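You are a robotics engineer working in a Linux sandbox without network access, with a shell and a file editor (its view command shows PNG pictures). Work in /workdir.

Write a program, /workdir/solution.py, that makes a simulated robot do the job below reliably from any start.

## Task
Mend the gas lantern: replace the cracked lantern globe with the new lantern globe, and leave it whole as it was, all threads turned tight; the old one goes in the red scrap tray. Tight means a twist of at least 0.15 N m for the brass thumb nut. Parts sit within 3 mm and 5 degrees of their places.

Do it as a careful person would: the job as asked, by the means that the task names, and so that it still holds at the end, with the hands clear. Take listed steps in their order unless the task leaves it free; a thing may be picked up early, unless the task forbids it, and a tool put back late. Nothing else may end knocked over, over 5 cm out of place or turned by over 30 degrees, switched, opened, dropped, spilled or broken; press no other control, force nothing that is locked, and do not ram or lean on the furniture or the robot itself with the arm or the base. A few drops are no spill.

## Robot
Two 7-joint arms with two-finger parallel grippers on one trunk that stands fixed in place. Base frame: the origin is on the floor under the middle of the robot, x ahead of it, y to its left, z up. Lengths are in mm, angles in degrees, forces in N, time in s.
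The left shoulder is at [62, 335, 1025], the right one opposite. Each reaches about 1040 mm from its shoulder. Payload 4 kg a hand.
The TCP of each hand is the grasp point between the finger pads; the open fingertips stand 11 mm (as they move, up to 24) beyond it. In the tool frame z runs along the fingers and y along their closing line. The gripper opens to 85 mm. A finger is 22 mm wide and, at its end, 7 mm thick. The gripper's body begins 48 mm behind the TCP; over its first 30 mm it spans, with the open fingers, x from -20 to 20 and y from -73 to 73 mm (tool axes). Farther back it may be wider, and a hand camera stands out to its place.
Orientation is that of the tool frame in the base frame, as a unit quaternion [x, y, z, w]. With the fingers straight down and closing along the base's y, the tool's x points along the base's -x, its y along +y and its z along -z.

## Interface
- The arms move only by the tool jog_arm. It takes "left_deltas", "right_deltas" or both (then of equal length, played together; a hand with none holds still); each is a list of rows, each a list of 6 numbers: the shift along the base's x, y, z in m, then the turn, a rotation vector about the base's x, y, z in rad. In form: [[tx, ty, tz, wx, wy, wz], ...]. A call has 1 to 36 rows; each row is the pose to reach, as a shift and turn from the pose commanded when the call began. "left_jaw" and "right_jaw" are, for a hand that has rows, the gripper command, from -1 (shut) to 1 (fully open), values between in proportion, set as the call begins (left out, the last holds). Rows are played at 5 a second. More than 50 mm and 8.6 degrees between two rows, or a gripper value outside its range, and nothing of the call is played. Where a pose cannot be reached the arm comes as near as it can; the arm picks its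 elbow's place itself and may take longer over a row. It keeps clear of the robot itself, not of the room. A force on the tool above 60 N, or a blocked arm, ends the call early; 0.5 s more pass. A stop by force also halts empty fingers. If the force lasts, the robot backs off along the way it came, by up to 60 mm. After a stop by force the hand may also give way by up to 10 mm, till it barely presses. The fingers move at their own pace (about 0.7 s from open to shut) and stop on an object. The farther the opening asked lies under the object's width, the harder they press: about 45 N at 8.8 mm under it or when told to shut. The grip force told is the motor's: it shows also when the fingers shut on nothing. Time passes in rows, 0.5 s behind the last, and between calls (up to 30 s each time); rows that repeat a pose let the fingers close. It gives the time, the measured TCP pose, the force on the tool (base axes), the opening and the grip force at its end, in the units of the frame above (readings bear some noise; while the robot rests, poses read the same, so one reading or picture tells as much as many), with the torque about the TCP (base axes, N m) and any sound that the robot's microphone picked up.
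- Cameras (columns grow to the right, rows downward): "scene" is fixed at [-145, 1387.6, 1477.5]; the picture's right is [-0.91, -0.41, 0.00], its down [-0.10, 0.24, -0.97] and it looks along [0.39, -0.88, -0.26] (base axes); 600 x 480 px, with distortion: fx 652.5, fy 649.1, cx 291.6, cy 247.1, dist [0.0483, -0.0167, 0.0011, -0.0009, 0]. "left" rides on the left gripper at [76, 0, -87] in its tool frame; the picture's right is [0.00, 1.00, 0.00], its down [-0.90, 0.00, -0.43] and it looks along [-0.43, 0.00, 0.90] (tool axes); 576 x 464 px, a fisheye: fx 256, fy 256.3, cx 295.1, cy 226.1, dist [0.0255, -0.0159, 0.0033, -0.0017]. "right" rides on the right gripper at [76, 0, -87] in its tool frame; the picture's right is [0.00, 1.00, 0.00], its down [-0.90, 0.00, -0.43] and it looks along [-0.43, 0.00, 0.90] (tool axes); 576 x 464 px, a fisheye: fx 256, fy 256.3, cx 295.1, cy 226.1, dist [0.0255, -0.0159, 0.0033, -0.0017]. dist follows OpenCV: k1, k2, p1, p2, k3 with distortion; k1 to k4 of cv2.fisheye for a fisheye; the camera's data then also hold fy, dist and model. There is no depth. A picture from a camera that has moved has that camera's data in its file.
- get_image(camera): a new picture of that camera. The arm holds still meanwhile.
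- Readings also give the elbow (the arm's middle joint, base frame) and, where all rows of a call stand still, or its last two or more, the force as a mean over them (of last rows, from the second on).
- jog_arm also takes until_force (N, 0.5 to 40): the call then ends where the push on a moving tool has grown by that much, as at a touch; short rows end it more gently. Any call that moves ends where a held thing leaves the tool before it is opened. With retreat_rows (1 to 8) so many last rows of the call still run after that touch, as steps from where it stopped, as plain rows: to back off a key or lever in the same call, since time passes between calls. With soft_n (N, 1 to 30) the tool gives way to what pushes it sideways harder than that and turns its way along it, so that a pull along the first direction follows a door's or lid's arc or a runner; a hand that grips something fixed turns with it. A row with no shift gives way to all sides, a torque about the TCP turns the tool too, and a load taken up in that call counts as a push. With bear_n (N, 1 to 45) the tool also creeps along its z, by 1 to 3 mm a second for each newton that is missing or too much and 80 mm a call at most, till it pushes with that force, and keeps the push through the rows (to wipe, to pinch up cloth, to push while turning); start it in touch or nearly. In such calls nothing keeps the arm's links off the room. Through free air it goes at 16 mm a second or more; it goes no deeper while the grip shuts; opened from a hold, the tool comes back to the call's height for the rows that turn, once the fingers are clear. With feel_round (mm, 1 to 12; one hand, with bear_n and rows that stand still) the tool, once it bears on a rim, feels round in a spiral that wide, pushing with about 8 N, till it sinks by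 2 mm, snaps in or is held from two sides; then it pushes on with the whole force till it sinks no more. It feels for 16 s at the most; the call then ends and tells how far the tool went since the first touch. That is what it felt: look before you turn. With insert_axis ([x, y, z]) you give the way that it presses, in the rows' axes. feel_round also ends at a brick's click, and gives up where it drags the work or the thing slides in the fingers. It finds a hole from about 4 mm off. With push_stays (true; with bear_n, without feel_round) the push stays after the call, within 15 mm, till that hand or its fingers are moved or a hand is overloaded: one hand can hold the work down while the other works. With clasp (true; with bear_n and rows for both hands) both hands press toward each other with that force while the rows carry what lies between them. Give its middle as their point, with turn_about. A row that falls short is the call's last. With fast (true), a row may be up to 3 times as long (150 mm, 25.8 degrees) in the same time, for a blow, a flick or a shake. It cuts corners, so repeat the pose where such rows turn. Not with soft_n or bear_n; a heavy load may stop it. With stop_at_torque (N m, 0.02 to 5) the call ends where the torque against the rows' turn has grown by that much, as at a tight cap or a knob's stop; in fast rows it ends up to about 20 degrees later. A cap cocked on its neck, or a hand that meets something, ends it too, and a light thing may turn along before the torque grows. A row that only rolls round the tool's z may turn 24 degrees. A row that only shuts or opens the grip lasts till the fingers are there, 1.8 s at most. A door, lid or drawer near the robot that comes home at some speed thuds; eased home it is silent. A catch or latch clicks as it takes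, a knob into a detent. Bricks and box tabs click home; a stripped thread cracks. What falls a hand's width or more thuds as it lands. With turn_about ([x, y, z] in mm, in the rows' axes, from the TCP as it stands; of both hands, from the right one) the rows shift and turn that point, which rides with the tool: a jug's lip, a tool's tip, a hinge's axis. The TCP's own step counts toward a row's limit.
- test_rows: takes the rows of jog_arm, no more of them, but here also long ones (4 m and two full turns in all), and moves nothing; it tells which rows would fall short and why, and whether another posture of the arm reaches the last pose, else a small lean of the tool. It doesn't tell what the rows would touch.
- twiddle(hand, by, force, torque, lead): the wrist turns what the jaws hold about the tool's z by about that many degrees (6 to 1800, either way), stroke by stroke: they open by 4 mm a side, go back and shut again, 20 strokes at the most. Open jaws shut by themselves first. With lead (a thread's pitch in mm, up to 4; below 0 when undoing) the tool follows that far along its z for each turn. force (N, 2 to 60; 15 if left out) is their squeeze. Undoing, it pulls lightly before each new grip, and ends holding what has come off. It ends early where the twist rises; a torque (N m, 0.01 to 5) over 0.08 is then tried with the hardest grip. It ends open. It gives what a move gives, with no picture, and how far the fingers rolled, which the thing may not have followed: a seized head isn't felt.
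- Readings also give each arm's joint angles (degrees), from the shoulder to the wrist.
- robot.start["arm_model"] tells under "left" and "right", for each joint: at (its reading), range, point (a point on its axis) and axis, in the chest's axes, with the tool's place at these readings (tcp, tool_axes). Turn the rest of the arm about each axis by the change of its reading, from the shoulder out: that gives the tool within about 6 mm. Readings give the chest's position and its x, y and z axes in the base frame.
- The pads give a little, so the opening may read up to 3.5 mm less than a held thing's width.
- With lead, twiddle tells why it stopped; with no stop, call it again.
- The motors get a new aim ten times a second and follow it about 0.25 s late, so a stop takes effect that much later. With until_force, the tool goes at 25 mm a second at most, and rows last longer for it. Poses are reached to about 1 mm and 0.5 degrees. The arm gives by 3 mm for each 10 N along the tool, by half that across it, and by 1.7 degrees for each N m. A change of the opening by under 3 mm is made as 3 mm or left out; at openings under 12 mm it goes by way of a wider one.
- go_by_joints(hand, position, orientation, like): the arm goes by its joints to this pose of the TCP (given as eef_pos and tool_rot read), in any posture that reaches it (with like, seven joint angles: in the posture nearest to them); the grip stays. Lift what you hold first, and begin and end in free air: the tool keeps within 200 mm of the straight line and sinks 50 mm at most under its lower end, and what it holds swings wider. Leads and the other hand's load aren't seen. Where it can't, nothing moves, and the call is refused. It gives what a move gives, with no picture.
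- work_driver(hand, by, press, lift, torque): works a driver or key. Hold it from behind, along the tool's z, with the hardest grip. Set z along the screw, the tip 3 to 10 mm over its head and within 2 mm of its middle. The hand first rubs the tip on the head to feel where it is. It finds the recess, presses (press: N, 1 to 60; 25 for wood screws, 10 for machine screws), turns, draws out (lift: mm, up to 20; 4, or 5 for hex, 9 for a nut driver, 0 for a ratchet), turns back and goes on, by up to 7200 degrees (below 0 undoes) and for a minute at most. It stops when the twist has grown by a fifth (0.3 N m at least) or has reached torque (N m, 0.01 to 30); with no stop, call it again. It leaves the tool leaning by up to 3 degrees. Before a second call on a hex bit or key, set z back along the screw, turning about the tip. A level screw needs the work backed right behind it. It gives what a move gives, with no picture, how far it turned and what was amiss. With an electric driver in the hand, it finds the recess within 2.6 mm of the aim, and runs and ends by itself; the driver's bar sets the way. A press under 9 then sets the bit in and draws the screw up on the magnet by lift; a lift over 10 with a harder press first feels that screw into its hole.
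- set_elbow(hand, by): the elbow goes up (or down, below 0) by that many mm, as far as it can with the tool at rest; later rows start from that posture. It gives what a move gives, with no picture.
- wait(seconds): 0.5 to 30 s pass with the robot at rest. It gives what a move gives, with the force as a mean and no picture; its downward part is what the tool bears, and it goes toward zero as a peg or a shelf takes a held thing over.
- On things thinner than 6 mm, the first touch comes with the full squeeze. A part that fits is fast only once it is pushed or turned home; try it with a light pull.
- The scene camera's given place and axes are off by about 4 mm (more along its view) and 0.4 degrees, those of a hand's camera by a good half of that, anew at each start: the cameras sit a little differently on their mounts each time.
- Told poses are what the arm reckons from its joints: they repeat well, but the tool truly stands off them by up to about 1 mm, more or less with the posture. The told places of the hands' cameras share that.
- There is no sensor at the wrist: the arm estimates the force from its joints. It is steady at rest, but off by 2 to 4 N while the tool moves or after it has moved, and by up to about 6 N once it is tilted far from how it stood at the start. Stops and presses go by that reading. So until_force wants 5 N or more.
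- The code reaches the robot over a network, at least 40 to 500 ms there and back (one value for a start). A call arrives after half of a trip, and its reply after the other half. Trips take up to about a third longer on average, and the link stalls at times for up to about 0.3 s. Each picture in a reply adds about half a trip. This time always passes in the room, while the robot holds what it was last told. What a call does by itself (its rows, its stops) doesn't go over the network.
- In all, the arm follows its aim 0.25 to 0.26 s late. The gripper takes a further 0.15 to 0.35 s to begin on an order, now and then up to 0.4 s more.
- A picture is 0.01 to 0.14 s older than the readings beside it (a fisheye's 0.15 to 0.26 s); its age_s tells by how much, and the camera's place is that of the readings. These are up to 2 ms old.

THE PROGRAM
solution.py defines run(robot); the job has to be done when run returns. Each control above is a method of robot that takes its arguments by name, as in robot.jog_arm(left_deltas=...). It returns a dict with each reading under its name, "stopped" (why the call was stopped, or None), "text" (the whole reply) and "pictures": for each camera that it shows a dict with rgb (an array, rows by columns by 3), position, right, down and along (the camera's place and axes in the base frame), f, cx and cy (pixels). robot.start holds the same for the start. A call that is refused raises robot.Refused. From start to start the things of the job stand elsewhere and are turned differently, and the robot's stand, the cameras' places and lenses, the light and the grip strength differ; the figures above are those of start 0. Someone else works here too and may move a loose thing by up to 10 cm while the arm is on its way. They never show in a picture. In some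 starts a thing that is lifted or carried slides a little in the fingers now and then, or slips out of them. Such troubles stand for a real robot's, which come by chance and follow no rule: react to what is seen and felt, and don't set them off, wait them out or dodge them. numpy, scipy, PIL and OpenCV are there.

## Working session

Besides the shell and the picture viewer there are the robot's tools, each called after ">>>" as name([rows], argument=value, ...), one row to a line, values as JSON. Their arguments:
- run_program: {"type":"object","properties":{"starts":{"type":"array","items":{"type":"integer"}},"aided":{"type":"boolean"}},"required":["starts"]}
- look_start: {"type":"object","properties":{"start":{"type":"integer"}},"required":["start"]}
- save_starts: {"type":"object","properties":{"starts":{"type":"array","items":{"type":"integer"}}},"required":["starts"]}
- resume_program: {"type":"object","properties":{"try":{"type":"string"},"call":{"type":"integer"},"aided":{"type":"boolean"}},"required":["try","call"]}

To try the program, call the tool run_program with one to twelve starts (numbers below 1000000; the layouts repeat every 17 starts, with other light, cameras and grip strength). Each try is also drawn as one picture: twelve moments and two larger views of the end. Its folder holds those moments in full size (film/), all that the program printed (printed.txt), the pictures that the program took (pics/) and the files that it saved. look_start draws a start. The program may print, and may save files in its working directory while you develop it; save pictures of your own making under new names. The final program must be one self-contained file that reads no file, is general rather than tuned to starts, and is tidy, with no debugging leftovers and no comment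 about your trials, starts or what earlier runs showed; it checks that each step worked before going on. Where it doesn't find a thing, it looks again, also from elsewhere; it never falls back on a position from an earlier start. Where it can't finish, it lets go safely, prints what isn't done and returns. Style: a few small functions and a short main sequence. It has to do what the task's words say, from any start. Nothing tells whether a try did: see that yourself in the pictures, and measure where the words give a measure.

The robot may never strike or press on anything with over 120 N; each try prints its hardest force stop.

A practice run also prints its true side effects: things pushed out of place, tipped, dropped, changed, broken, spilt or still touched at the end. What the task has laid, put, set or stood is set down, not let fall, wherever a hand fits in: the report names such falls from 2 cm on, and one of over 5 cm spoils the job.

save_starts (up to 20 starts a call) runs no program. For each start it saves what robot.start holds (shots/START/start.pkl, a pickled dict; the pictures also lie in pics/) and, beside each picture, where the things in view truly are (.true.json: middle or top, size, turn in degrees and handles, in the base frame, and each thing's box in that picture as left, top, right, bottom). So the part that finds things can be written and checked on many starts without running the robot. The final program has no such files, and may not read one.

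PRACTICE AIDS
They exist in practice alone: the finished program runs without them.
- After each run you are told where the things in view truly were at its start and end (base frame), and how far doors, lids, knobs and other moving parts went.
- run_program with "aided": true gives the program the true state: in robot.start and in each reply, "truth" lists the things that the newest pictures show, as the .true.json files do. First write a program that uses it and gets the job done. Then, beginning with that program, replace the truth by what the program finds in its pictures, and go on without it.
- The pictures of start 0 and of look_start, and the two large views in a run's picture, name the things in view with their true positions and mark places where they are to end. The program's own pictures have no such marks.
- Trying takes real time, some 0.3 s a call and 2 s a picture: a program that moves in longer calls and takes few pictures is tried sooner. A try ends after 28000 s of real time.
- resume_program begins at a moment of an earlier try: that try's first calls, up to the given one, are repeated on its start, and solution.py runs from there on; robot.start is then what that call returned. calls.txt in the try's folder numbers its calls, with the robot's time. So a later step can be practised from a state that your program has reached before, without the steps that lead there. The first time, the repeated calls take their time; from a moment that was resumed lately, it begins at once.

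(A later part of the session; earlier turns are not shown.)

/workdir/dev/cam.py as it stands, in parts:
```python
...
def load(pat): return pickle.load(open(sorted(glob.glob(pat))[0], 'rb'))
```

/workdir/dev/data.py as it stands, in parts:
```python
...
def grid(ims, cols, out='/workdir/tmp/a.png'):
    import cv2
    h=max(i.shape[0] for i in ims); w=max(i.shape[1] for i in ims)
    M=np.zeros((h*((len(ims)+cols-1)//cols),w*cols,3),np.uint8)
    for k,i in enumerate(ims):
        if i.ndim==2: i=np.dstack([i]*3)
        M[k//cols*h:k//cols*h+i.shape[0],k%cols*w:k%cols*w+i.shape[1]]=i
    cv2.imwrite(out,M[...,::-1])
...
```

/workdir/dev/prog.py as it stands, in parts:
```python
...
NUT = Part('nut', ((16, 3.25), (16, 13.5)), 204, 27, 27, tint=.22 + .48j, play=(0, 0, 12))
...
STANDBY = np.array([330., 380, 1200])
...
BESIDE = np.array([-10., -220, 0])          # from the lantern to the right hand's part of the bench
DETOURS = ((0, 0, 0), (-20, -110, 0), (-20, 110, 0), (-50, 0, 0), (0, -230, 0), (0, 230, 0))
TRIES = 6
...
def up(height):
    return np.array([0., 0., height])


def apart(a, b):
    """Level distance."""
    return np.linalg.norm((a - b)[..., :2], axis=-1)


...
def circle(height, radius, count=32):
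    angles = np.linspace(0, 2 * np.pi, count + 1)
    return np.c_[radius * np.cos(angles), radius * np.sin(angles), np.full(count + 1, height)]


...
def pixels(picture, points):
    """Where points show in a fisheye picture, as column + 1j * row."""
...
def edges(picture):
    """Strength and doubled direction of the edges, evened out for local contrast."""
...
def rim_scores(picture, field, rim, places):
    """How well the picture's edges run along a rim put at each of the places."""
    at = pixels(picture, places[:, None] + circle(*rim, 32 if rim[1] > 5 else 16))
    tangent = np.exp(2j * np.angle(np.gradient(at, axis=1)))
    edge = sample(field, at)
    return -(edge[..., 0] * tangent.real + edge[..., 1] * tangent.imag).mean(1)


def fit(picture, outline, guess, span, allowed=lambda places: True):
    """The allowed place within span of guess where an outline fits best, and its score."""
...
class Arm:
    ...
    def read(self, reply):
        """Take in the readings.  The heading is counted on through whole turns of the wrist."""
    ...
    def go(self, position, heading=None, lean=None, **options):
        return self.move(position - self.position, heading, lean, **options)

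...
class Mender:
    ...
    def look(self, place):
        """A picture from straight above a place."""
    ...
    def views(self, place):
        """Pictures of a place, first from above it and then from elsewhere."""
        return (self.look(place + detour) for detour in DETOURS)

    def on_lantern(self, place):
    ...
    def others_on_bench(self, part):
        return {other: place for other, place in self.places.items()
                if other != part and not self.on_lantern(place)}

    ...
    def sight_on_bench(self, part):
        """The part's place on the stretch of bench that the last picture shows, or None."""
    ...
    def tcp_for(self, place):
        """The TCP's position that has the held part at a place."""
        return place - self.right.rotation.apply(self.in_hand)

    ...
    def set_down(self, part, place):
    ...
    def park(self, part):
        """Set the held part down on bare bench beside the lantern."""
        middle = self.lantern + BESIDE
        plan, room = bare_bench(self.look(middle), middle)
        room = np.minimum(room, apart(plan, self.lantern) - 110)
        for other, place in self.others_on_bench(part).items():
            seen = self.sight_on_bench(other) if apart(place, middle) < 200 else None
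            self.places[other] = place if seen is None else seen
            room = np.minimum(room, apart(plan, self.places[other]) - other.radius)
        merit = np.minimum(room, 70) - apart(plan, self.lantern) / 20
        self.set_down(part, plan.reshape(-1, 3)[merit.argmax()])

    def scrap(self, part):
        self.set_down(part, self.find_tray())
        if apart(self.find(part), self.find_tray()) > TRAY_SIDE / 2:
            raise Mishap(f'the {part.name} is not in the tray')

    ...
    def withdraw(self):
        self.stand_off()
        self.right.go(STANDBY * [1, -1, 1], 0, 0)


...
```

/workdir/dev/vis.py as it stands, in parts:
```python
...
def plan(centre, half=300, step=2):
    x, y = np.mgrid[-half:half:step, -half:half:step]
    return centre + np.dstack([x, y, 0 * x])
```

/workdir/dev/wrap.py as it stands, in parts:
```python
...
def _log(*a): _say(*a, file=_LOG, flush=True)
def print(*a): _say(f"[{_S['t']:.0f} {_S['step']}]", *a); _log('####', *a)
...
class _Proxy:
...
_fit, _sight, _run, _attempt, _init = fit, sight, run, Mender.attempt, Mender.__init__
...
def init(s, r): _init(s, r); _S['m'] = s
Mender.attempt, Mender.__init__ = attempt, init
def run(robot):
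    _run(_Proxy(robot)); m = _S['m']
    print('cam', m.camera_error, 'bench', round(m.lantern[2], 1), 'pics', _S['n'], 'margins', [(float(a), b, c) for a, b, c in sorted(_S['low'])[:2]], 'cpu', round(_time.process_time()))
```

View /workdir/runs/014_start13/film.png

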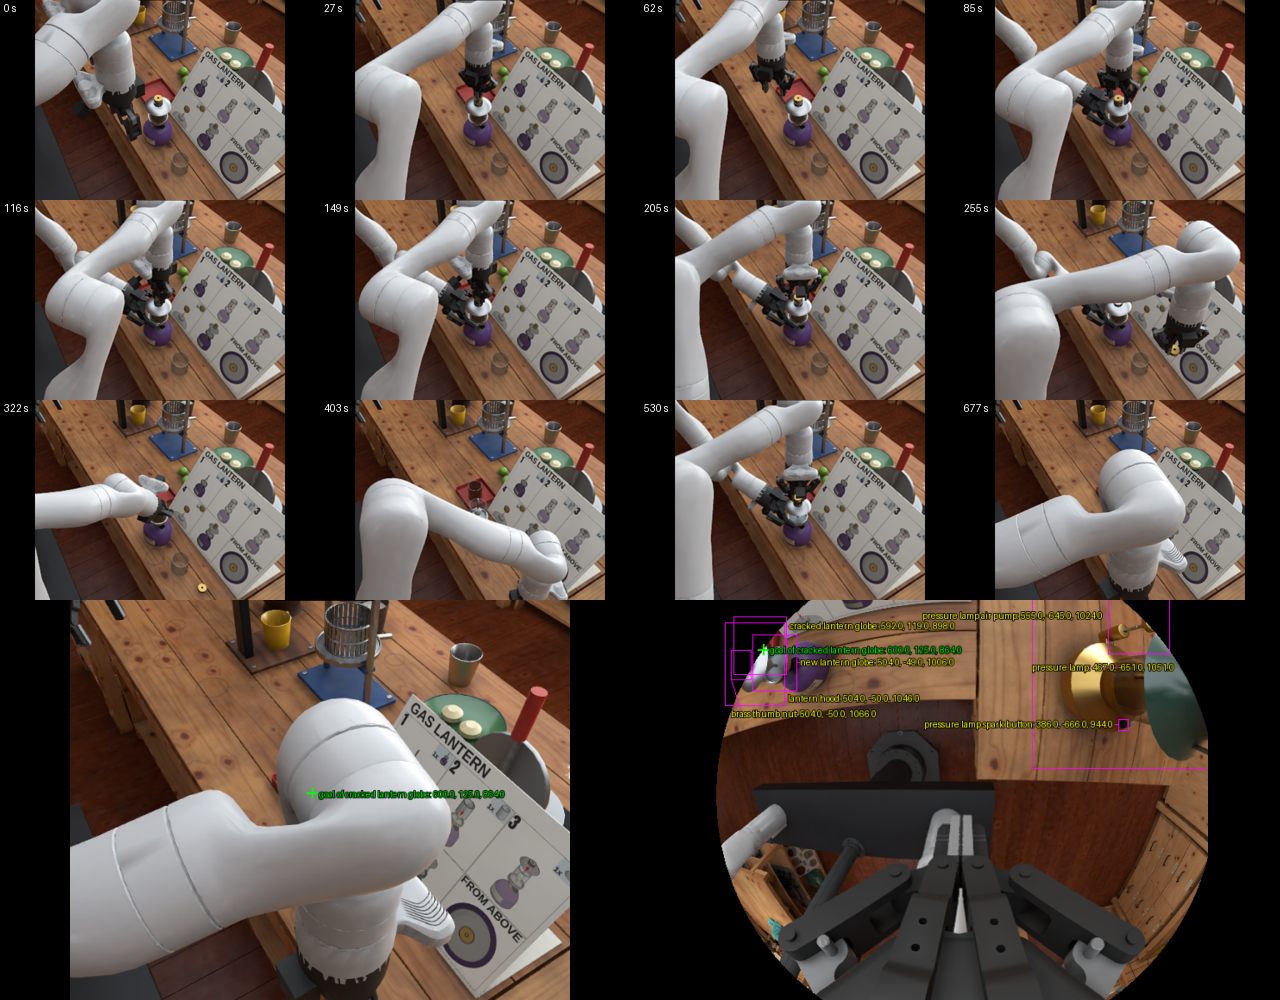

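```bash
cd /workdir/dev; python - <<'EOF'
import json,numpy as np,collections
D=collections.defaultdict(list)
for s in range(17):
    T={t['name']:t for c in ('left','right','scene') for t in json.load(open(f'/workdir/shots/{s}/pics/000_{c}.true.json'))['things'] if 'centre' in t}
    A=np.array(T['lantern hood']['centre'])*[1,1,0]
    for n,t in T.items(): D[n].append((*(np.array(t['centre'])-A),*t['size'],t['yaw']))
for n,v in D.items():
    v=np.array(v); print(f'{n:28s}',len(v),v.min(0)[:3],v.max(0)[:3],v[0,3:])
EOF
grep -n -B3 -A6 "####.*slipped" ../runs/014_start13/log.txt | cut -c1-200 | sed -E 's/ +/ /g'; grep -E "rolled" ../runs/014_start1[34]/log.txt | sed -E 's/.*\} //'
```

```text
new lantern globe            17 [ -31. -212.  894.] [  27. -110.  894.] [  58.   58.   68. -145.]
lantern hood                 17 [   0.    0. 1046.] [   0.    0. 1046.] [ 86.  86.  24. -90.]
brass thumb nut              17 [   0.    0. 1066.] [   0.    0. 1066.] [ 28.  28.  16. -90.]
cracked lantern globe        17 [   0.    0. 1006.] [   0.    0. 1006.] [ 58.  58.  68. -90.]
purple gas lantern           16 [  0.   0. 964.] [  0.   0. 964.] [108. 108. 209. -90.]
red scrap tray               14 [-21. 160. 872.] [ 98. 240. 872.] [ 130.  130.   25. -101.]
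lantern leaflet              9 [ 178. -137.  993.] [ 189. -130.  993.] [420. 193. 265. -90.]
143-c101 212.3 r [ 504.8 -50.1 1091.9] h-177 l0 w 27.5 F [-2.2 3. 0.8] j [ 33 30 2 57 -1 93 151] 
144-c102 213.7 r [ 504.6 -50.1 1096.4] h-177 l-0 w 27.5 F [ 0.3 1. -0.1] j [ 34 30 4 57 -2 93 152] 
145-c103 216.1 r [ 504.3 -50.4 1124.1] h-177 l-0 w 0.0 F [0.9 1.8 0.5] j [ 34 31 4 51 -2 99 152] {'until_force': 6} STOP stopped in row 11 (right hand): the held thing left the tool; the comman
146:#### Mishap: the nut slipped out.
147-c104 216.9 r [ 504.5 -50.6 1127.5] h-177 l-0 w 0.0 F [0.1 2.1 0.7] j [ 34 31 4 50 -2 100 152] 
148-c105 221.7 r [ 440.8 -90.8 1127.5] h33 l0 w 0.0 F [1.2 1.9 0.4] j [ 53 20 33 70 -11 93 10] 
149- pic 20 call 106
150- top 0 [504.3 -49.3 859.6] 0.77 
151- top 1 [504.3 -49.3 859.6] 0.77 
152- top 2 [504.4 -49.3 859.6] 1.14 
--
296- pic 45 call 205
297- sight hood (6, 6, 0) [ 471.4 -372.4 859.6] 1.06 err [ 0.4 0.6 -0.4] tilt 0 age 0
298-c206 402.9 r [ 471.2 -372.5 922.3] h-20 l0 w 0.0 F [1.5 1.2 0.5] j [ 24 25 42 105 -20 57 6] {'until_force': 6} STOP stopped in row 10 (right hand): the held thing left the tool; the commande
299:#### Mishap: the hood slipped out.
300-c207 405.5 r [ 471.9 -373.1 1126.7] h-20 l0 w 0.0 F [ 2.9 1.4 -0.1] j [ 26 16 45 77 -11 92 -2] 
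301-c208 406.7 r [ 395.1 -364.7 1128. ] h-5 l0 w 0.0 F [2.9 1.6 1. ] j [32 2 41 90 -2 88 3] 
302- pic 46 call 209
303- sight hood (130, 150, 0) [ 471.2 -370.7 859.6] 1.07 err [-0.8 1.3 -0.4] tilt 0 age 0
304-c210 409.3 r [ 470.2 -370.1 1128.3] h-5 l-0 w 49.1 F [2.3 2.1 0.5] j [ 25 15 42 77 -10 92 12] 
305-c211 411.1 r [ 471.5 -370.8 936. ] h-5 l-0 w 49.1 F [2.4 2.2 1. ] j [ 22 24 39 103 -17 60 19] 
STOP fingers rolled: 403.0 | strokes: 5 | stopped: the twist at the wrist rose to the torque asked for
STOP fingers rolled: 2.0 | strokes: 2 | stopped: the twist at the wrist rose to the torque asked for
 fingers rolled: 720.0 | strokes: 5
STOP fingers rolled: 340.0 | strokes: 4 | stopped: the twist at the wrist rose to the torque asked for
STOP fingers rolled: 2.0 | strokes: 2 | stopped: the twist at the wrist rose to the torque asked for
```

```bash
cd /workdir/dev; cat > ed.py <<'EOF'
class Ed:
    def __init__(s, f='prog.py'): s.f=f; s.t=open(f).read()
    def rep(s,a,b):
        assert s.t.count(a)==1,(s.t.count(a),a)
        s.t=s.t.replace(a,b)
    def cut(s,a,b,new):
        i=s.t.index(a); j=s.t.index(b,i); s.t=s.t[:i]+new+s.t[j:]
    def save(s): open(s.f,'w').write(s.t); compile(s.t,s.f,'exec')
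EOF
python - <<'EOF'
from ed import Ed
e=Ed()
e.cut('DETOURS =','TRIES','DETOURS = np.array([[0, -320, 0], [-20, -220, 0], [0, -110, 0], [-70, 0, 0], [0, 110, 0], [0, 220, 0]])\n')
e.rep('''        return (self.look(place + detour) for detour in DETOURS)
''','''        others = sorted(self.lantern + DETOURS, key=lambda other: apart(other, place))
        return (self.look(spot) for spot in [place, *others])
''')
e.cut('        room = np.minimum(room, apart(plan, self.lantern) - 110)','    def scrap','''        margins = [room - part.radius - 18, apart(plan, self.lantern) - 145, 0 * room]
        for other, place in self.others_on_bench(part).items():
            seen = self.sight_on_bench(other) if apart(place, middle) < 200 else None
            self.places[other] = place if seen is None else seen
            margins.append(apart(plan, self.places[other]) - 90)
        merit = np.min(margins, axis=0) - apart(plan, self.lantern) / 20
        self.set_down(part, plan.reshape(-1, 3)[merit.argmax()])

''')
e.rep("self.right.go(STANDBY * [1, -1, 1], 0, 0)","self.right.go(self.lantern + [-160, -100, 320], 0, 0)")
e.save()
e=Ed('wrap.py')
e.rep("Mender.attempt, Mender.__init__ = attempt, init","""_lower = Mender.lower
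def lower(s, place, h):
    name = s.right.load.name; r = _lower(s, place, h); _log('    lower', name, place - s.lantern, f'{r:.1f} signed {s.right.position[2] - s.tcp_for(place)[2]:.1f}'); return r
Mender.attempt, Mender.__init__, Mender.lower = attempt, init, lower""")
e.rep("    _run(_Proxy(robot)); m = _S['m']","    p = _Proxy(robot); _run(p); m = _S['m']")
e.save()
EOF
cat prog.py wrap.py > ../solution.py
```

```text
(no output)
```

>>> run_program(starts=[17,18,19,20,21,22,23,24], aided=true)

```text
start 17: the program ran to its end; ended at 659 s after 326 calls; force stops 0; side effects: none; picture: runs/015_start17/film.png
truly, at the start (base frame, mm): new lantern globe middle [477.0, -134.0, 894.0], turned -145.0 degrees; lantern hood middle [505.0, 0.0, 1046.0], turned -90.0 degrees; brass thumb nut middle [505.0, 0.0, 1066.0], turned -90.0 degrees; cracked lantern globe middle [505.0, 0.0, 1006.0], turned -90.0 degrees; red scrap tray top [596.0, 181.0, 864.0], turned -101.0 degrees; purple gas lantern middle [505.0, 0.0, 964.0], turned -90.0 degrees; red scrap tray middle [596.0, 181.0, 872.0], turned -101.0 degrees; lantern leaflet middle [694.0, -130.0, 993.0], turned -90.0 degrees
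truly, at the end (base frame, mm): new lantern globe middle [506.0, 2.0, 1006.0], turned -133.0 degrees; lantern hood middle [505.0, 2.0, 1046.0], turned 136.0 degrees; brass thumb nut middle [505.0, 2.0, 1066.0], turned -62.0 degrees; cracked lantern globe middle [587.0, 181.0, 898.0], turned -137.0 degrees; red scrap tray top [596.0, 181.0, 864.0], turned -101.0 degrees; purple gas lantern middle [505.0, 2.0, 964.0], turned -90.0 degrees; lantern leaflet middle [694.0, -130.0, 993.0], turned -90.0 degrees
truly, parts that move: roti press handle turns from 0 (shut) to 80 (open) degrees: -0 at the start, -0 to -0 on the way, -0 at the end; pressure lamp air pump slides from 0 (shut) to 35 (open) mm: -0 at the start, -0 to -0 on the way, -0 at the end; pressure lamp spark button slides from 0 (shut) to 4 (open) mm: -0 at the start, -0 to -0 on the way, -0 at the end; pressure lamp fuel valve turns from 0 (shut) to 120 (open) degrees: 0 at the start, 0 to 0 on the way, 0 at the end; coconut press plate slides from 0 (shut) to 122 (open) mm: 0 at the start, 0 to 0 on the way, 0 at the end; coconut press screw wheel turns from 0 (shut) to 360 (open) degrees: 0 at the start, 0 to 0 on the way, 0 at the end
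[432 carry nut screw_on] Mishap: the nut sits askew in the fingers.
[659 withdraw ] cam [ 3.   1.5 -3.3] bench 859.9 pics 66 margins [(0.06, 'hood', 23), (0.13, 'hood', 24)] cpu 17

start 18: the program ran to its end; ended at 720 s after 302 calls; force stops 0; side effects: none; picture: runs/015_start18/film.png
truly, at the start (base frame, mm): new lantern globe middle [532.0, -86.0, 894.0], turned 141.0 degrees; lantern hood middle [505.0, 50.0, 1046.0], turned -90.0 degrees; brass thumb nut middle [505.0, 50.0, 1066.0], turned -90.0 degrees; cracked lantern globe middle [505.0, 50.0, 1006.0], turned -90.0 degrees; red scrap tray top [532.0, 266.0, 864.0], turned -55.0 degrees; purple gas lantern middle [505.0, 50.0, 964.0], turned -90.0 degrees; lantern leaflet middle [694.0, -80.0, 993.0], turned -90.0 degrees; red scrap tray middle [532.0, 266.0, 872.0], turned -55.0 degrees
truly, at the end (base frame, mm): new lantern globe middle [505.0, 50.0, 1006.0], turned -146.0 degrees; lantern hood middle [506.0, 50.0, 1046.0], turned -106.0 degrees; brass thumb nut middle [505.0, 50.0, 1066.0], turned -56.0 degrees; cracked lantern globe middle [530.0, 262.0, 898.0], turned -28.0 degrees; red scrap tray top [532.0, 266.0, 864.0], turned -55.0 degrees; purple gas lantern middle [505.0, 50.0, 964.0], turned -90.0 degrees; red scrap tray middle [532.0, 266.0, 872.0], turned -55.0 degrees; lantern leaflet middle [694.0, -80.0, 993.0], turned -90.0 degrees
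truly, parts that move: roti press handle turns from 0 (shut) to 80 (open) degrees: -0 at the start, -0 to -0 on the way, -0 at the end; pressure lamp air pump slides from 0 (shut) to 35 (open) mm: -0 at the start, -0 to -0 on the way, -0 at the end; pressure lamp spark button slides from 0 (shut) to 4 (open) mm: -0 at the start, -0 to -0 on the way, -0 at the end; pressure lamp fuel valve turns from 0 (shut) to 120 (open) degrees: 0 at the start, 0 to 0 on the way, 0 at the end; coconut press plate slides from 0 (shut) to 122 (open) mm: 0 at the start, 0 to 0 on the way, 0 at the end
[720 withdraw ] cam [-1.3  0.5  0.3] bench 860.6 pics 60 margins [(0.02, 'hood', 25), (0.03, 'new globe', 11)] cpu 16

start 19: the program ran to its end; ended at 745 s after 310 calls; force stops 0; side effects: none; picture: runs/015_start19/film.png
truly, at the start (base frame, mm): new lantern globe middle [557.0, -166.0, 894.0], turned -47.0 degrees; lantern hood middle [555.0, 0.0, 1046.0], turned -90.0 degrees; brass thumb nut middle [555.0, 0.0, 1066.0], turned -90.0 degrees; cracked lantern globe middle [555.0, 0.0, 1006.0], turned -90.0 degrees; red scrap tray top [557.0, 232.0, 864.0], turned -77.0 degrees; red scrap tray middle [557.0, 232.0, 872.0], turned -77.0 degrees; purple gas lantern middle [555.0, 0.0, 964.0], turned -90.0 degrees
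truly, at the end (base frame, mm): new lantern globe middle [557.0, 2.0, 1006.0], turned 21.0 degrees; lantern hood middle [558.0, 3.0, 1046.0], turned -78.0 degrees; brass thumb nut middle [557.0, 2.0, 1066.0], turned -66.0 degrees; cracked lantern globe middle [553.0, 229.0, 898.0], turned -129.0 degrees; red scrap tray top [557.0, 232.0, 864.0], turned -77.0 degrees; purple gas lantern middle [557.0, 2.0, 964.0], turned -89.0 degrees; lantern leaflet middle [733.0, -137.0, 993.0], turned -89.0 degrees; red scrap tray middle [557.0, 232.0, 872.0], turned -77.0 degrees
truly, parts that move: roti press handle turns from 0 (shut) to 80 (open) degrees: -0 at the start, -0 to -0 on the way, -0 at the end; pressure lamp air pump slides from 0 (shut) to 35 (open) mm: -0 at the start, -0 to -0 on the way, -0 at the end; pressure lamp spark button slides from 0 (shut) to 4 (open) mm: -0 at the start, -0 to -0 on the way, -0 at the end; pressure lamp fuel valve turns from 0 (shut) to 120 (open) degrees: 0 at the start, 0 to 0 on the way, 0 at the end; coconut press plate slides from 0 (shut) to 122 (open) mm: 0 at the start, 0 to 0 on the way, 0 at the end
[436 carry hood seat] Mishap: the hood slipped out.
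[744 withdraw ] cam [ 0.3  0.4 -3. ] bench 860.1 pics 61 margins [(0.1, 'hood', 24), (0.12, 'new globe', 11)] cpu 12

start 20: the program ran to its end; ended at 697 s after 270 calls; force stops 0; side effects: none; picture: runs/015_start20/film.png
truly, at the start (base frame, mm): new lantern globe middle [474.0, -146.0, 894.0], turned 155.0 degrees; lantern hood middle [505.0, 0.0, 1046.0], turned -90.0 degrees; brass thumb nut middle [505.0, 0.0, 1066.0], turned -90.0 degrees; cracked lantern globe middle [505.0, 0.0, 1006.0], turned -90.0 degrees; red scrap tray top [566.0, 223.0, 864.0], turned -107.0 degrees; purple gas lantern middle [505.0, 0.0, 964.0], turned -90.0 degrees; lantern leaflet middle [694.0, -130.0, 993.0], turned -90.0 degrees; red scrap tray middle [566.0, 223.0, 872.0], turned -107.0 degrees
truly, at the end (base frame, mm): new lantern globe middle [506.0, 0.0, 1006.0], turned 168.0 degrees; lantern hood middle [506.0, 0.0, 1046.0], turned -82.0 degrees; brass thumb nut middle [505.0, 1.0, 1066.0], turned -37.0 degrees; cracked lantern globe middle [561.0, 219.0, 898.0], turned -94.0 degrees; red scrap tray top [566.0, 223.0, 864.0], turned -107.0 degrees; purple gas lantern middle [505.0, 1.0, 964.0], turned -90.0 degrees; lantern leaflet middle [694.0, -130.0, 993.0], turned -90.0 degrees; red scrap tray middle [566.0, 223.0, 872.0], turned -107.0 degrees
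truly, parts that move: roti press handle turns from 0 (shut) to 80 (open) degrees: -0 at the start, -0 to -0 on the way, -0 at the end; pressure lamp air pump slides from 0 (shut) to 35 (open) mm: -0 at the start, -0 to -0 on the way, -0 at the end; pressure lamp spark button slides from 0 (shut) to 4 (open) mm: -0 at the start, -0 to -0 on the way, -0 at the end; pressure lamp fuel valve turns from 0 (shut) to 120 (open) degrees: 0 at the start, 0 to 0 on the way, 0 at the end; coconut press plate slides from 0 (shut) to 122 (open) mm: 0 at the start, 0 to 0 on the way, 0 at the end; coconut press screw wheel turns from 0 (shut) to 360 (open) degrees: 0 at the start, 0 to 0 on the way, 0 at the end
[697 withdraw ] cam [1.2 0.2 2. ] bench 859.8 pics 59 margins [(0.05, 'nut', 55), (0.06, 'hood', 24)] cpu 11

start 21: the program ran to its end; ended at 496 s after 263 calls; force stops 0; side effects: gl hood on the floor; picture: runs/015_start21/film.png
truly, at the start (base frame, mm): new lantern globe middle [501.0, -187.0, 894.0], turned -16.0 degrees; lantern hood middle [505.0, -50.0, 1046.0], turned -90.0 degrees; brass thumb nut middle [505.0, -50.0, 1066.0], turned -90.0 degrees; cracked lantern globe middle [505.0, -50.0, 1006.0], turned -90.0 degrees; red scrap tray top [604.0, 115.0, 864.0], turned -93.0 degrees; purple gas lantern middle [505.0, -50.0, 964.0], turned -90.0 degrees; lantern leaflet middle [694.0, -180.0, 993.0], turned -90.0 degrees; red scrap tray middle [604.0, 115.0, 872.0], turned -93.0 degrees
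truly, at the end (base frame, mm): new lantern globe middle [505.0, -50.0, 1006.0], turned 26.0 degrees; lantern hood middle [268.0, 124.0, 12.0], turned -117.0 degrees; brass thumb nut middle [433.0, -246.0, 868.0], turned -53.0 degrees; cracked lantern globe middle [598.0, 112.0, 898.0], turned -113.0 degrees; red scrap tray top [604.0, 115.0, 864.0], turned -93.0 degrees; purple gas lantern middle [505.0, -50.0, 965.0], turned -90.0 degrees; lantern leaflet middle [694.0, -180.0, 993.0], turned -90.0 degrees
truly, parts that move: roti press handle turns from 0 (shut) to 80 (open) degrees: -0 at the start, -0 to -0 on the way, -0 at the end; pressure lamp air pump slides from 0 (shut) to 35 (open) mm: -0 at the start, -0 to -0 on the way, -0 at the end; pressure lamp spark button slides from 0 (shut) to 4 (open) mm: -0 at the start, -0 to -0 on the way, -0 at the end; coconut press plate slides from 0 (shut) to 122 (open) mm: 0 at the start, 0 to 0 on the way, 0 at the end; pressure lamp fuel valve turns from 0 (shut) to 120 (open) degrees: 0 at the start, 0 to 0 on the way, 0 at the end
[379 carry hood seat] Mishap: the hood is no longer where it was.
[403 carry hood seat] Mishap: the hood slipped out.
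[430 carry hood seat] Mishap: the hood slipped out.
[450 carry hood seat] Mishap: the hood was not found.
[471 carry hood seat] Mishap: the hood was not found.
[491 carry hood seat] Mishap: the hood was not found.
[491 carry hood seat] Not done: put the hood back; hold the lantern again; screw the nut tight
[496 withdraw ] cam [-1.  -0.5  0.7] bench 859.2 pics 72 margins [(0.1, 'hood', 23), (0.1, 'new globe', 20)] cpu 24

start 22: the program ran to its end; ended at 670 s after 306 calls; force stops 0; side effects: none; picture: runs/015_start22/film.png
truly, at the start (base frame, mm): new lantern globe middle [554.0, -237.0, 894.0], turned -109.0 degrees; lantern hood middle [555.0, -50.0, 1046.0], turned -90.0 degrees; brass thumb nut middle [555.0, -50.0, 1066.0], turned -90.0 degrees; cracked lantern globe middle [555.0, -50.0, 1006.0], turned -90.0 degrees; red scrap tray top [640.0, 184.0, 864.0], turned -84.0 degrees; purple gas lantern middle [555.0, -50.0, 964.0], turned -90.0 degrees; red scrap tray middle [640.0, 184.0, 872.0], turned -84.0 degrees
truly, at the end (base frame, mm): new lantern globe middle [554.0, -51.0, 1006.0], turned -91.0 degrees; lantern hood middle [555.0, -50.0, 1046.0], turned -82.0 degrees; brass thumb nut middle [554.0, -50.0, 1066.0], turned -65.0 degrees; cracked lantern globe middle [635.0, 179.0, 898.0], turned -78.0 degrees; red scrap tray top [640.0, 184.0, 864.0], turned -84.0 degrees; purple gas lantern middle [554.0, -50.0, 964.0], turned -90.0 degrees; lantern leaflet middle [744.0, -180.0, 993.0], turned -90.0 degrees
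truly, parts that move: roti press handle turns from 0 (shut) to 80 (open) degrees: -0 at the start, -0 to -0 on the way, -0 at the end; pressure lamp air pump slides from 0 (shut) to 35 (open) mm: -0 at the start, -0 to -0 on the way, -0 at the end; pressure lamp spark button slides from 0 (shut) to 4 (open) mm: -0 at the start, -0 to -0 on the way, -0 at the end; pressure lamp fuel valve turns from 0 (shut) to 120 (open) degrees: 0 at the start, 0 to 0 on the way, 0 at the end; coconut press plate slides from 0 (shut) to 122 (open) mm: 0 at the start, 0 to 0 on the way, 0 at the end
[335 carry new globe seat] Mishap: the new globe is no longer where it was.
[670 withdraw ] cam [0.4 0.3 0.3] bench 859.8 pics 61 margins [(0.05, 'new globe', 37), (0.08, 'new globe', 34)] cpu 12

start 23: the program ran to its end; ended at 694 s after 301 calls; force stops 0; side effects: none; picture: runs/015_start23/film.png
truly, at the start (base frame, mm): new lantern globe middle [560.0, -248.0, 894.0], turned -122.0 degrees; lantern hood middle [555.0, -100.0, 1046.0], turned -90.0 degrees; brass thumb nut middle [555.0, -100.0, 1066.0], turned -90.0 degrees; cracked lantern globe middle [555.0, -100.0, 1006.0], turned -90.0 degrees; red scrap tray top [617.0, 120.0, 864.0], turned -127.0 degrees; purple gas lantern middle [555.0, -100.0, 964.0], turned -90.0 degrees; red scrap tray middle [617.0, 120.0, 872.0], turned -127.0 degrees
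truly, at the end (base frame, mm): new lantern globe middle [554.0, -101.0, 1006.0], turned -93.0 degrees; lantern hood middle [555.0, -101.0, 1046.0], turned 137.0 degrees; brass thumb nut middle [554.0, -101.0, 1066.0], turned -70.0 degrees; cracked lantern globe middle [610.0, 116.0, 898.0], turned -76.0 degrees; red scrap tray top [617.0, 120.0, 864.0], turned -127.0 degrees; purple gas lantern middle [554.0, -101.0, 964.0], turned -91.0 degrees; lantern leaflet middle [733.0, -234.0, 993.0], turned -88.0 degrees
truly, parts that move: roti press handle turns from 0 (shut) to 80 (open) degrees: -0 at the start, -0 to -0 on the way, -0 at the end; pressure lamp air pump slides from 0 (shut) to 35 (open) mm: -0 at the start, -0 to -0 on the way, -0 at the end; pressure lamp spark button slides from 0 (shut) to 4 (open) mm: -0 at the start, -0 to -0 on the way, -0 at the end; coconut press plate slides from 0 (shut) to 122 (open) mm: 0 at the start, 0 to 0 on the way, 0 at the end; coconut press screw wheel turns from 0 (shut) to 360 (open) degrees: 0 at the start, 0 to 0 on the way, 0 at the end; pressure lamp fuel valve turns from 0 (shut) to 120 (open) degrees: 0 at the start, 0 to 0 on the way, 0 at the end
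[693 withdraw ] cam [ 0.7  1.1 -2.3] bench 859.4 pics 60 margins [(0.1, 'nut', 22), (0.11, 'hood', 25)] cpu 16

start 24: the program ran to its end; ended at 673 s after 322 calls; force stops 0; side effects: none; picture: runs/015_start24/film.png
truly, at the start (base frame, mm): new lantern globe middle [579.0, -235.0, 894.0], turned 31.0 degrees; lantern hood middle [605.0, -100.0, 1046.0], turned -90.0 degrees; brass thumb nut middle [605.0, -100.0, 1066.0], turned -90.0 degrees; cracked lantern globe middle [605.0, -100.0, 1006.0], turned -90.0 degrees; red scrap tray top [651.0, 92.0, 864.0], turned -89.0 degrees; purple gas lantern middle [605.0, -100.0, 964.0], turned -90.0 degrees; red scrap tray middle [651.0, 92.0, 872.0], turned -89.0 degrees
truly, at the end (base frame, mm): new lantern globe middle [607.0, -97.0, 1006.0], turned 58.0 degrees; lantern hood middle [607.0, -97.0, 1046.0], turned -75.0 degrees; brass thumb nut middle [607.0, -98.0, 1066.0], turned -72.0 degrees; cracked lantern globe middle [646.0, 89.0, 898.0], turned -76.0 degrees; red scrap tray top [651.0, 92.0, 864.0], turned -89.0 degrees; purple gas lantern middle [607.0, -98.0, 964.0], turned -89.0 degrees; lantern leaflet middle [794.0, -230.0, 993.0], turned -90.0 degrees
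truly, parts that move: roti press handle turns from 0 (shut) to 80 (open) degrees: -0 at the start, -0 to -0 on the way, -0 at the end; pressure lamp air pump slides from 0 (shut) to 35 (open) mm: -0 at the start, -0 to -0 on the way, -0 at the end; pressure lamp spark button slides from 0 (shut) to 4 (open) mm: -0 at the start, -0 to -0 on the way, -0 at the end; coconut press plate slides from 0 (shut) to 122 (open) mm: 0 at the start, 0 to 0 on the way, 0 at the end; pressure lamp fuel valve turns from 0 (shut) to 120 (open) degrees: 0 at the start, 0 to 0 on the way, 0 at the end
[439 carry nut screw_on] Mishap: the nut sits askew in the fingers.
[673 withdraw ] cam [0.2 0.2 1.7] bench 859.5 pics 65 margins [(0.09, 'hood', 24), (0.11, 'hood', 23)] cpu 17
```

```bash
cd /workdir/runs; cat > ../dev/sh.py <<'EOF'
import re,sys
t=open(f'/workdir/runs/{sys.argv[1]}/log.txt').read().split('\n'); a,b=float(sys.argv[2]),float(sys.argv[3]); on=a<=0
for l in t:
    m=re.match(r'c\d+ (\d+\.\d) ',l)
    if m: on=a<=float(m.group(1))<=b
    if on and not re.match(r'    top \d',l):
        l=re.sub(r' +',' ',l).replace(' tilt 0 age 0','').replace("'until_force'","uf").replace('[ ','[')
        if len(sys.argv)<5: l=re.sub(r' j \[.*?\]','',l)
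        print(l[:170])
EOF
python ../dev/sh.py 015_start21 370 436; echo; python ../dev/sh.py 015_start17 415 433; echo; python ../dev/sh.py 015_start24 420 440
```

```text
c181 372.7 r [456.4 -282.4 1127.4] h8 l-0 w 78.0 F [0.3 -0.2 -0.6] 
 pic 40 call 182
 sight hood (130, 150, 0) [531.4 -271.2 859.2] 1.04 err [0.4 -0.2 -0.8]
c183 376.7 r [530.9 -271.8 1126.8] h68 l-0 w 49.1 F [-1.2 -0.2 -0.2] 
c184 378.6 r [531.2 -270.7 936.5] h68 l-0 w 49.1 F [-1.3 -0.5 0.9] 
 pic 41 call 185
 sight hood (12, 12, 0) None 0.29 true [507. -329. 860.]
#### Mishap: the hood is no longer where it was.
c186 380.3 r [531.2 -270.6 936.3] h68 l-0 w 69.2 F [-1.1 -0.4 0.9] 
c187 383.0 r [532.2 -270.3 1125.6] h68 l-0 w 69.2 F [0.2 -0.3 -0.6] 
c188 385.5 r [455.7 -281.3 1127.9] h8 l0 w 69.2 F [0.4 -0.5 -0.6] 
 pic 42 call 189
 sight hood (130, 150, 0) [507.2 -329.3 859.2] 1.14 err [0.2 -0.3 -0.8]
c190 387.3 r [431. -330.7 1127.3] h1 l-0 w 69.2 F [0.1 -0.3 -0.5] 
 pic 43 call 191
 sight hood (8, 8, 0) [507.1 -329. 859.2] 0.99 err [0.1 0. -0.8]
c192 390.6 r [506.3 -329.4 1127.8] h46 l0 w 49.1 F [0.5 -0.5 0. ] 
c193 392.5 r [507.9 -328.7 936.3] h46 l-0 w 49.1 F [0.3 -0.7 1.4] 
 pic 44 call 194
 sight hood (12, 12, 0) [506.9 -329.2 859.2] 1.17 err [-0.1 -0.2 -0.8]
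c195 393.8 r [507.1 -329.6 936.6] h46 l0 w 49.1 F [0.2 -0.6 1. ] 
c196 397.3 r [506. -328.9 895.8] h46 l-0 w 49.1 F [0.6 -1.2 1.3] {uf: 6} 
c197 399.5 r [506.2 -328.9 896.3] h46 l0 w 29.6 F [0.5 -1.2 1.3] 
 pic 45 call 198
 sight hood (6, 6, 0) [506.7 -329.1 859.2] 1.10 err [0.7 -0.1 -0.8]
c199 402.7 r [506.4 -329.3 926.4] h46 l0 w 0.0 F [-0.1 -0.3 -1.8] {uf: 6} STOP stopped in row 11 (right hand): the held thing left the tool; the commanded pose is now the
#### Mishap: the hood slipped out.
c200 405.4 r [507.3 -328.7 1126.3] h46 l0 w 0.0 F [-0.4 0.8 0.3] 
c201 407.3 r [430.9 -329.9 1127.7] h1 l0 w 0.0 F [0.4 -1.2 -0.8] 
 pic 46 call 202
 sight hood (130, 150, 0) [507.4 -327.6 859.2] 0.98 err [0.4 0.4 -0.8]
c203 410.8 r [507.9 -327.6 1127.1] h46 l-0 w 49.1 F [-0.8 -0.7 -1.1] 
c204 412.7 r [506.6 -328.7 936.6] h46 l-0 w 49.1 F [-0.3 0.5 0.7] 
 pic 47 call 205
 sight hood (12, 12, 0) [506.7 -327.4 859.2] 1.15 err [-0.3 0.6 -0.8]
c206 414.0 r [506.6 -327.1 936.5] h46 l-0 w 49.1 F [-0.6 -0.1 0.3] 
c207 417.5 r [506.7 -326.8 896.2] h46 l-0 w 49.1 F [-0.6 -0.1 0.7] {uf: 6} 
c208 419.5 r [506.6 -326.8 896.2] h46 l-0 w 27.6 F [-0.5 -0.3 1.1] 
 pic 48 call 209
 sight hood (6, 6, 0) [506.5 -327.7 859.2] 1.07 err [0.5 0.3 -0.8]
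c210 422.8 r [506.6 -327. 926.3] h46 l-0 w 27.6 F [0.4 -0.6 -1.4] {uf: 6} 
c211 427.7 r [506.1 -326.7 1127.6] h46 l-0 w 27.6 F [0.3 0. -0.6] 
c212 429.9 r [441. -91.2 1127.1] h33 l-0 w 0.0 F [-0.6 -0.8 -0.3] STOP stopped in row 7 (right hand): the held thing left the tool; the commanded pose is now the measured
#### Mishap: the hood slipped out.
c213 432.7 r [431.7 -327.5 1127.4] h1 l0 w 0.0 F [0.6 -0.4 -0.3] heard: thud
 pic 49 call 214
 sight hood (130, 150, 0) None 0.38 true [268. 124. 0.]
c215 434.6 r [429. -365.1 1127.2] h-5 l-0 w 0.0 F [1.2 0.9 -0.2] 
 pic 50 call 216
 sight hood (130, 150, 0) None 0.34 true [268. 124. 0.]

c228 416.7 r [568.5 -149.7 886.7] h170 l0 w 46.4 F [-0.9 -2.4 1.1] {uf: 6} 
c229 418.4 r [568.3 -149.6 886.6] h170 l0 w 27.5 F [-0.9 -2.4 1.2] 
 pic 53 call 230
 sight nut (6, 6, 0) [570.2 -149. 859.9] 1.45 err [0.2 1. -0.1]
c231 421.2 r [568.4 -150.3 916.3] h170 l0 w 27.5 F [0. -1.8 -0.8] {uf: 6} 
c232 426.2 r [568.3 -149.6 1128.7] h170 l0 w 27.5 F [-0.8 -1.5 -0.5] 
c233 430.3 r [445.4 -44.7 1127.2] h37 l0 w 27.5 F [-0.6 -2.2 -0.7] 
 pic 54 call 234
 top tip [505.1 2.3 859.9] 0.83 ('err', array([-0.9, 1.3]), 0)
c235 431.7 r [505.3 2.4 1128.2] h37 l-0 w 27.5 F [-2. -2.7 -0.2] 
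c236 432.4 r [506. 3.6 1107.6] h37 l0 w 27.5 F [-1.3 -1.6 -0.4] 
 pic 55 call 237
 sight nut (0, 0, 12) None 0.60 true [505. 2. 1081.]
#### Mishap: the nut sits askew in the fingers.

c224 422.8 r [667.8 -260. 885.9] h149 l0 w 46.4 F [0.4 -1.2 -0.1] {uf: 6} 
c225 424.2 r [668. -260.5 886.3] h149 l0 w 26.0 F [0.5 -0.4 -0.3] 
 pic 52 call 226
 sight nut (6, 6, 0) [668.6 -259.6 859.5] 1.42 err [0.6 0.4 -0.5]
c227 427.2 r [668.2 -260.4 917.2] h149 l0 w 26.0 F [-0.6 -0.1 0.4] {uf: 6} 
c228 432.4 r [667.2 -260.7 1125.5] h149 l-0 w 26.0 F [1.5 -0.3 -1.9] 
c229 436.4 r [536.9 -128.5 1128.4] h24 l0 w 26.0 F [-0.6 -0.9 -1. ] 
 pic 53 call 230
 top tip [606.8 -97.1 859.5] 0.86 ('err', array([-0.2, 0.9]), 0)
c231 438.0 r [606.5 -95.9 1127.8] h24 l-0 w 26.0 F [0.3 -1.5 0.5] 
c232 438.9 r [606.8 -96.5 1107.4] h24 l-0 w 26.0 F [-0.3 -1.7 0.3] 
 pic 54 call 233
 sight nut (0, 0, 12) None 0.69 true [607. -96. 1081.] tilt 1 age 0
#### Mishap: the nut sits askew in the fingers.
```

```bash
cd /workdir/dev; cat > q.py <<'EOF'
import pickle, cv2, numpy as np, glob, prog as P
from scipy.spatial.transform import Rotation as Rot
from data import grid
np.set_printoptions(suppress=True, precision=2, linewidth=200)
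H={'brass thumb nut':8,'lantern hood':12,'new lantern globe':34,'cracked lantern globe':34,'purple gas lantern':104.5}
def load(run,n):
    f=f'/workdir/runs/{run}/q{n:03d}'; d=pickle.load(open(f+'.pkl','rb')); p=dict(d['pic']); p['rgb']=cv2.imread(f+'.png')[...,::-1].copy()
    d['rot']=Rot.from_quat(d['read']['right_tool_rot']); d['tcp']=np.array(d['read']['right_eef_pos'])
    p['position']=p['position']+d['rot'].apply(d['err']+np.zeros(3)); d['pic']=p
    d['base']={k:np.array(d['truth'][k]['centre'])-[0,0,h] for k,h in H.items() if k in d['truth']}
    return d
def crop(pic,outline,p,z=4,size=340):
    im=cv2.resize(pic['rgb'],None,fx=z,fy=z,interpolation=cv2.INTER_CUBIC)
    for r in outline:
        for q in P.pixels(pic,p+P.circle(*r,12)): cv2.circle(im,(int(q.real*z+z/2),int(q.imag*z+z/2)),1,(0,255,0),-1)
    c=P.pixels(pic,p+P.up(outline[0][0]))*z; return cv2.getRectSubPix(im,(size,size),(c.real,c.imag))
def rims(pic,o,p): f=P.edges(pic); return np.array([P.rim_scores(pic,f,r,p[None])[0] for r in o])
EOF
python - <<'EOF'
from q import *
ims=[];ims2=[];ims3=[]
for run,n in (('015_start17',55),('015_start24',54),('015_start20',55),('014_start13',59)):
    g=load(run,n-2); b=g['base']['brass thumb nut']; p,s=P.fit(g['pic'],P.NUT.outline,b*[1,1,0]+[0,0,859.7],(6,6,0)); o=g['rot'].inv().apply(p-g['tcp']); ims2.append(crop(g['pic'],P.NUT.outline,p,3))
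    d=load(run,n); e=d['tcp']+d['rot'].apply(o); p1,s1=P.fit(d['pic'],P.NUT.outline,e,(0,0,12)); p2,s2=P.fit(d['pic'],P.NUT.outline,e,(4,4,0))
    print(run,'inhand',o,'z-only',p1-e,'%.2f'%s1,rims(d['pic'],P.NUT.outline,p1),'xy-only',d['rot'].inv().apply(p2-e),'%.2f'%s2,rims(d['pic'],P.NUT.outline,p2),'true',d['rot'].inv().apply(d['base']['brass thumb nut']-e),d['pic'].get('age_s'))
    ims.append(crop(d['pic'],P.NUT.outline,e,3))
    l=load(run,n-1); A=l['base']['purple gas lantern']; p,s=P.fit(l['pic'],P.ROD_TIP,A,(4,4,0)); ims3.append(crop(l['pic'],P.ROD_TIP,p,8)); print('   tip',p-A,s)
grid(ims2+ims+ims3,4)
EOF
```

```text
015_start17 inhand [-1.9   0.91 26.9 ] z-only [0.   0.   0.28] 0.59 [0.52 0.66] xy-only [-0.28 -1.5   0.  ] 1.29 [1.44 1.14] true [ 0.14 -0.25 -0.3 ] 0.242
   tip [-0.91  1.29  0.  ] 0.8288301324399254
015_start24 inhand [-0.01  0.79 26.61] z-only [0.   0.   0.16] 0.69 [0.63 0.76] xy-only [-0.35 -1.32 -0.  ] 1.22 [1.38 1.07] true [ 0.4  -1.22 -0.21] 0.223
   tip [-0.19  0.89  0.  ] 0.8752337787965543
015_start20 inhand [-1.36 -0.44 26.49] z-only [ 0.    0.   -0.16] 0.79 [0.71 0.87] xy-only [ 0.04  1.11 -0.  ] 1.33 [1.56 1.09] true [ 0.09  0.67 -0.4 ] 0.246
   tip [0.57 0.25 0.  ] 1.1311928915105514
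014_start13 inhand [-0.67 -1.52 66.49] z-only [0.   0.   6.19] 0.18 [ 0.47 -0.1 ] xy-only [ 2.46  2.89 -0.02] 0.29 [0.48 0.11] true [  0.25   2.05 -39.79] 0.18
   tip [-6.28 -6.28  0.  ] 0.0
```

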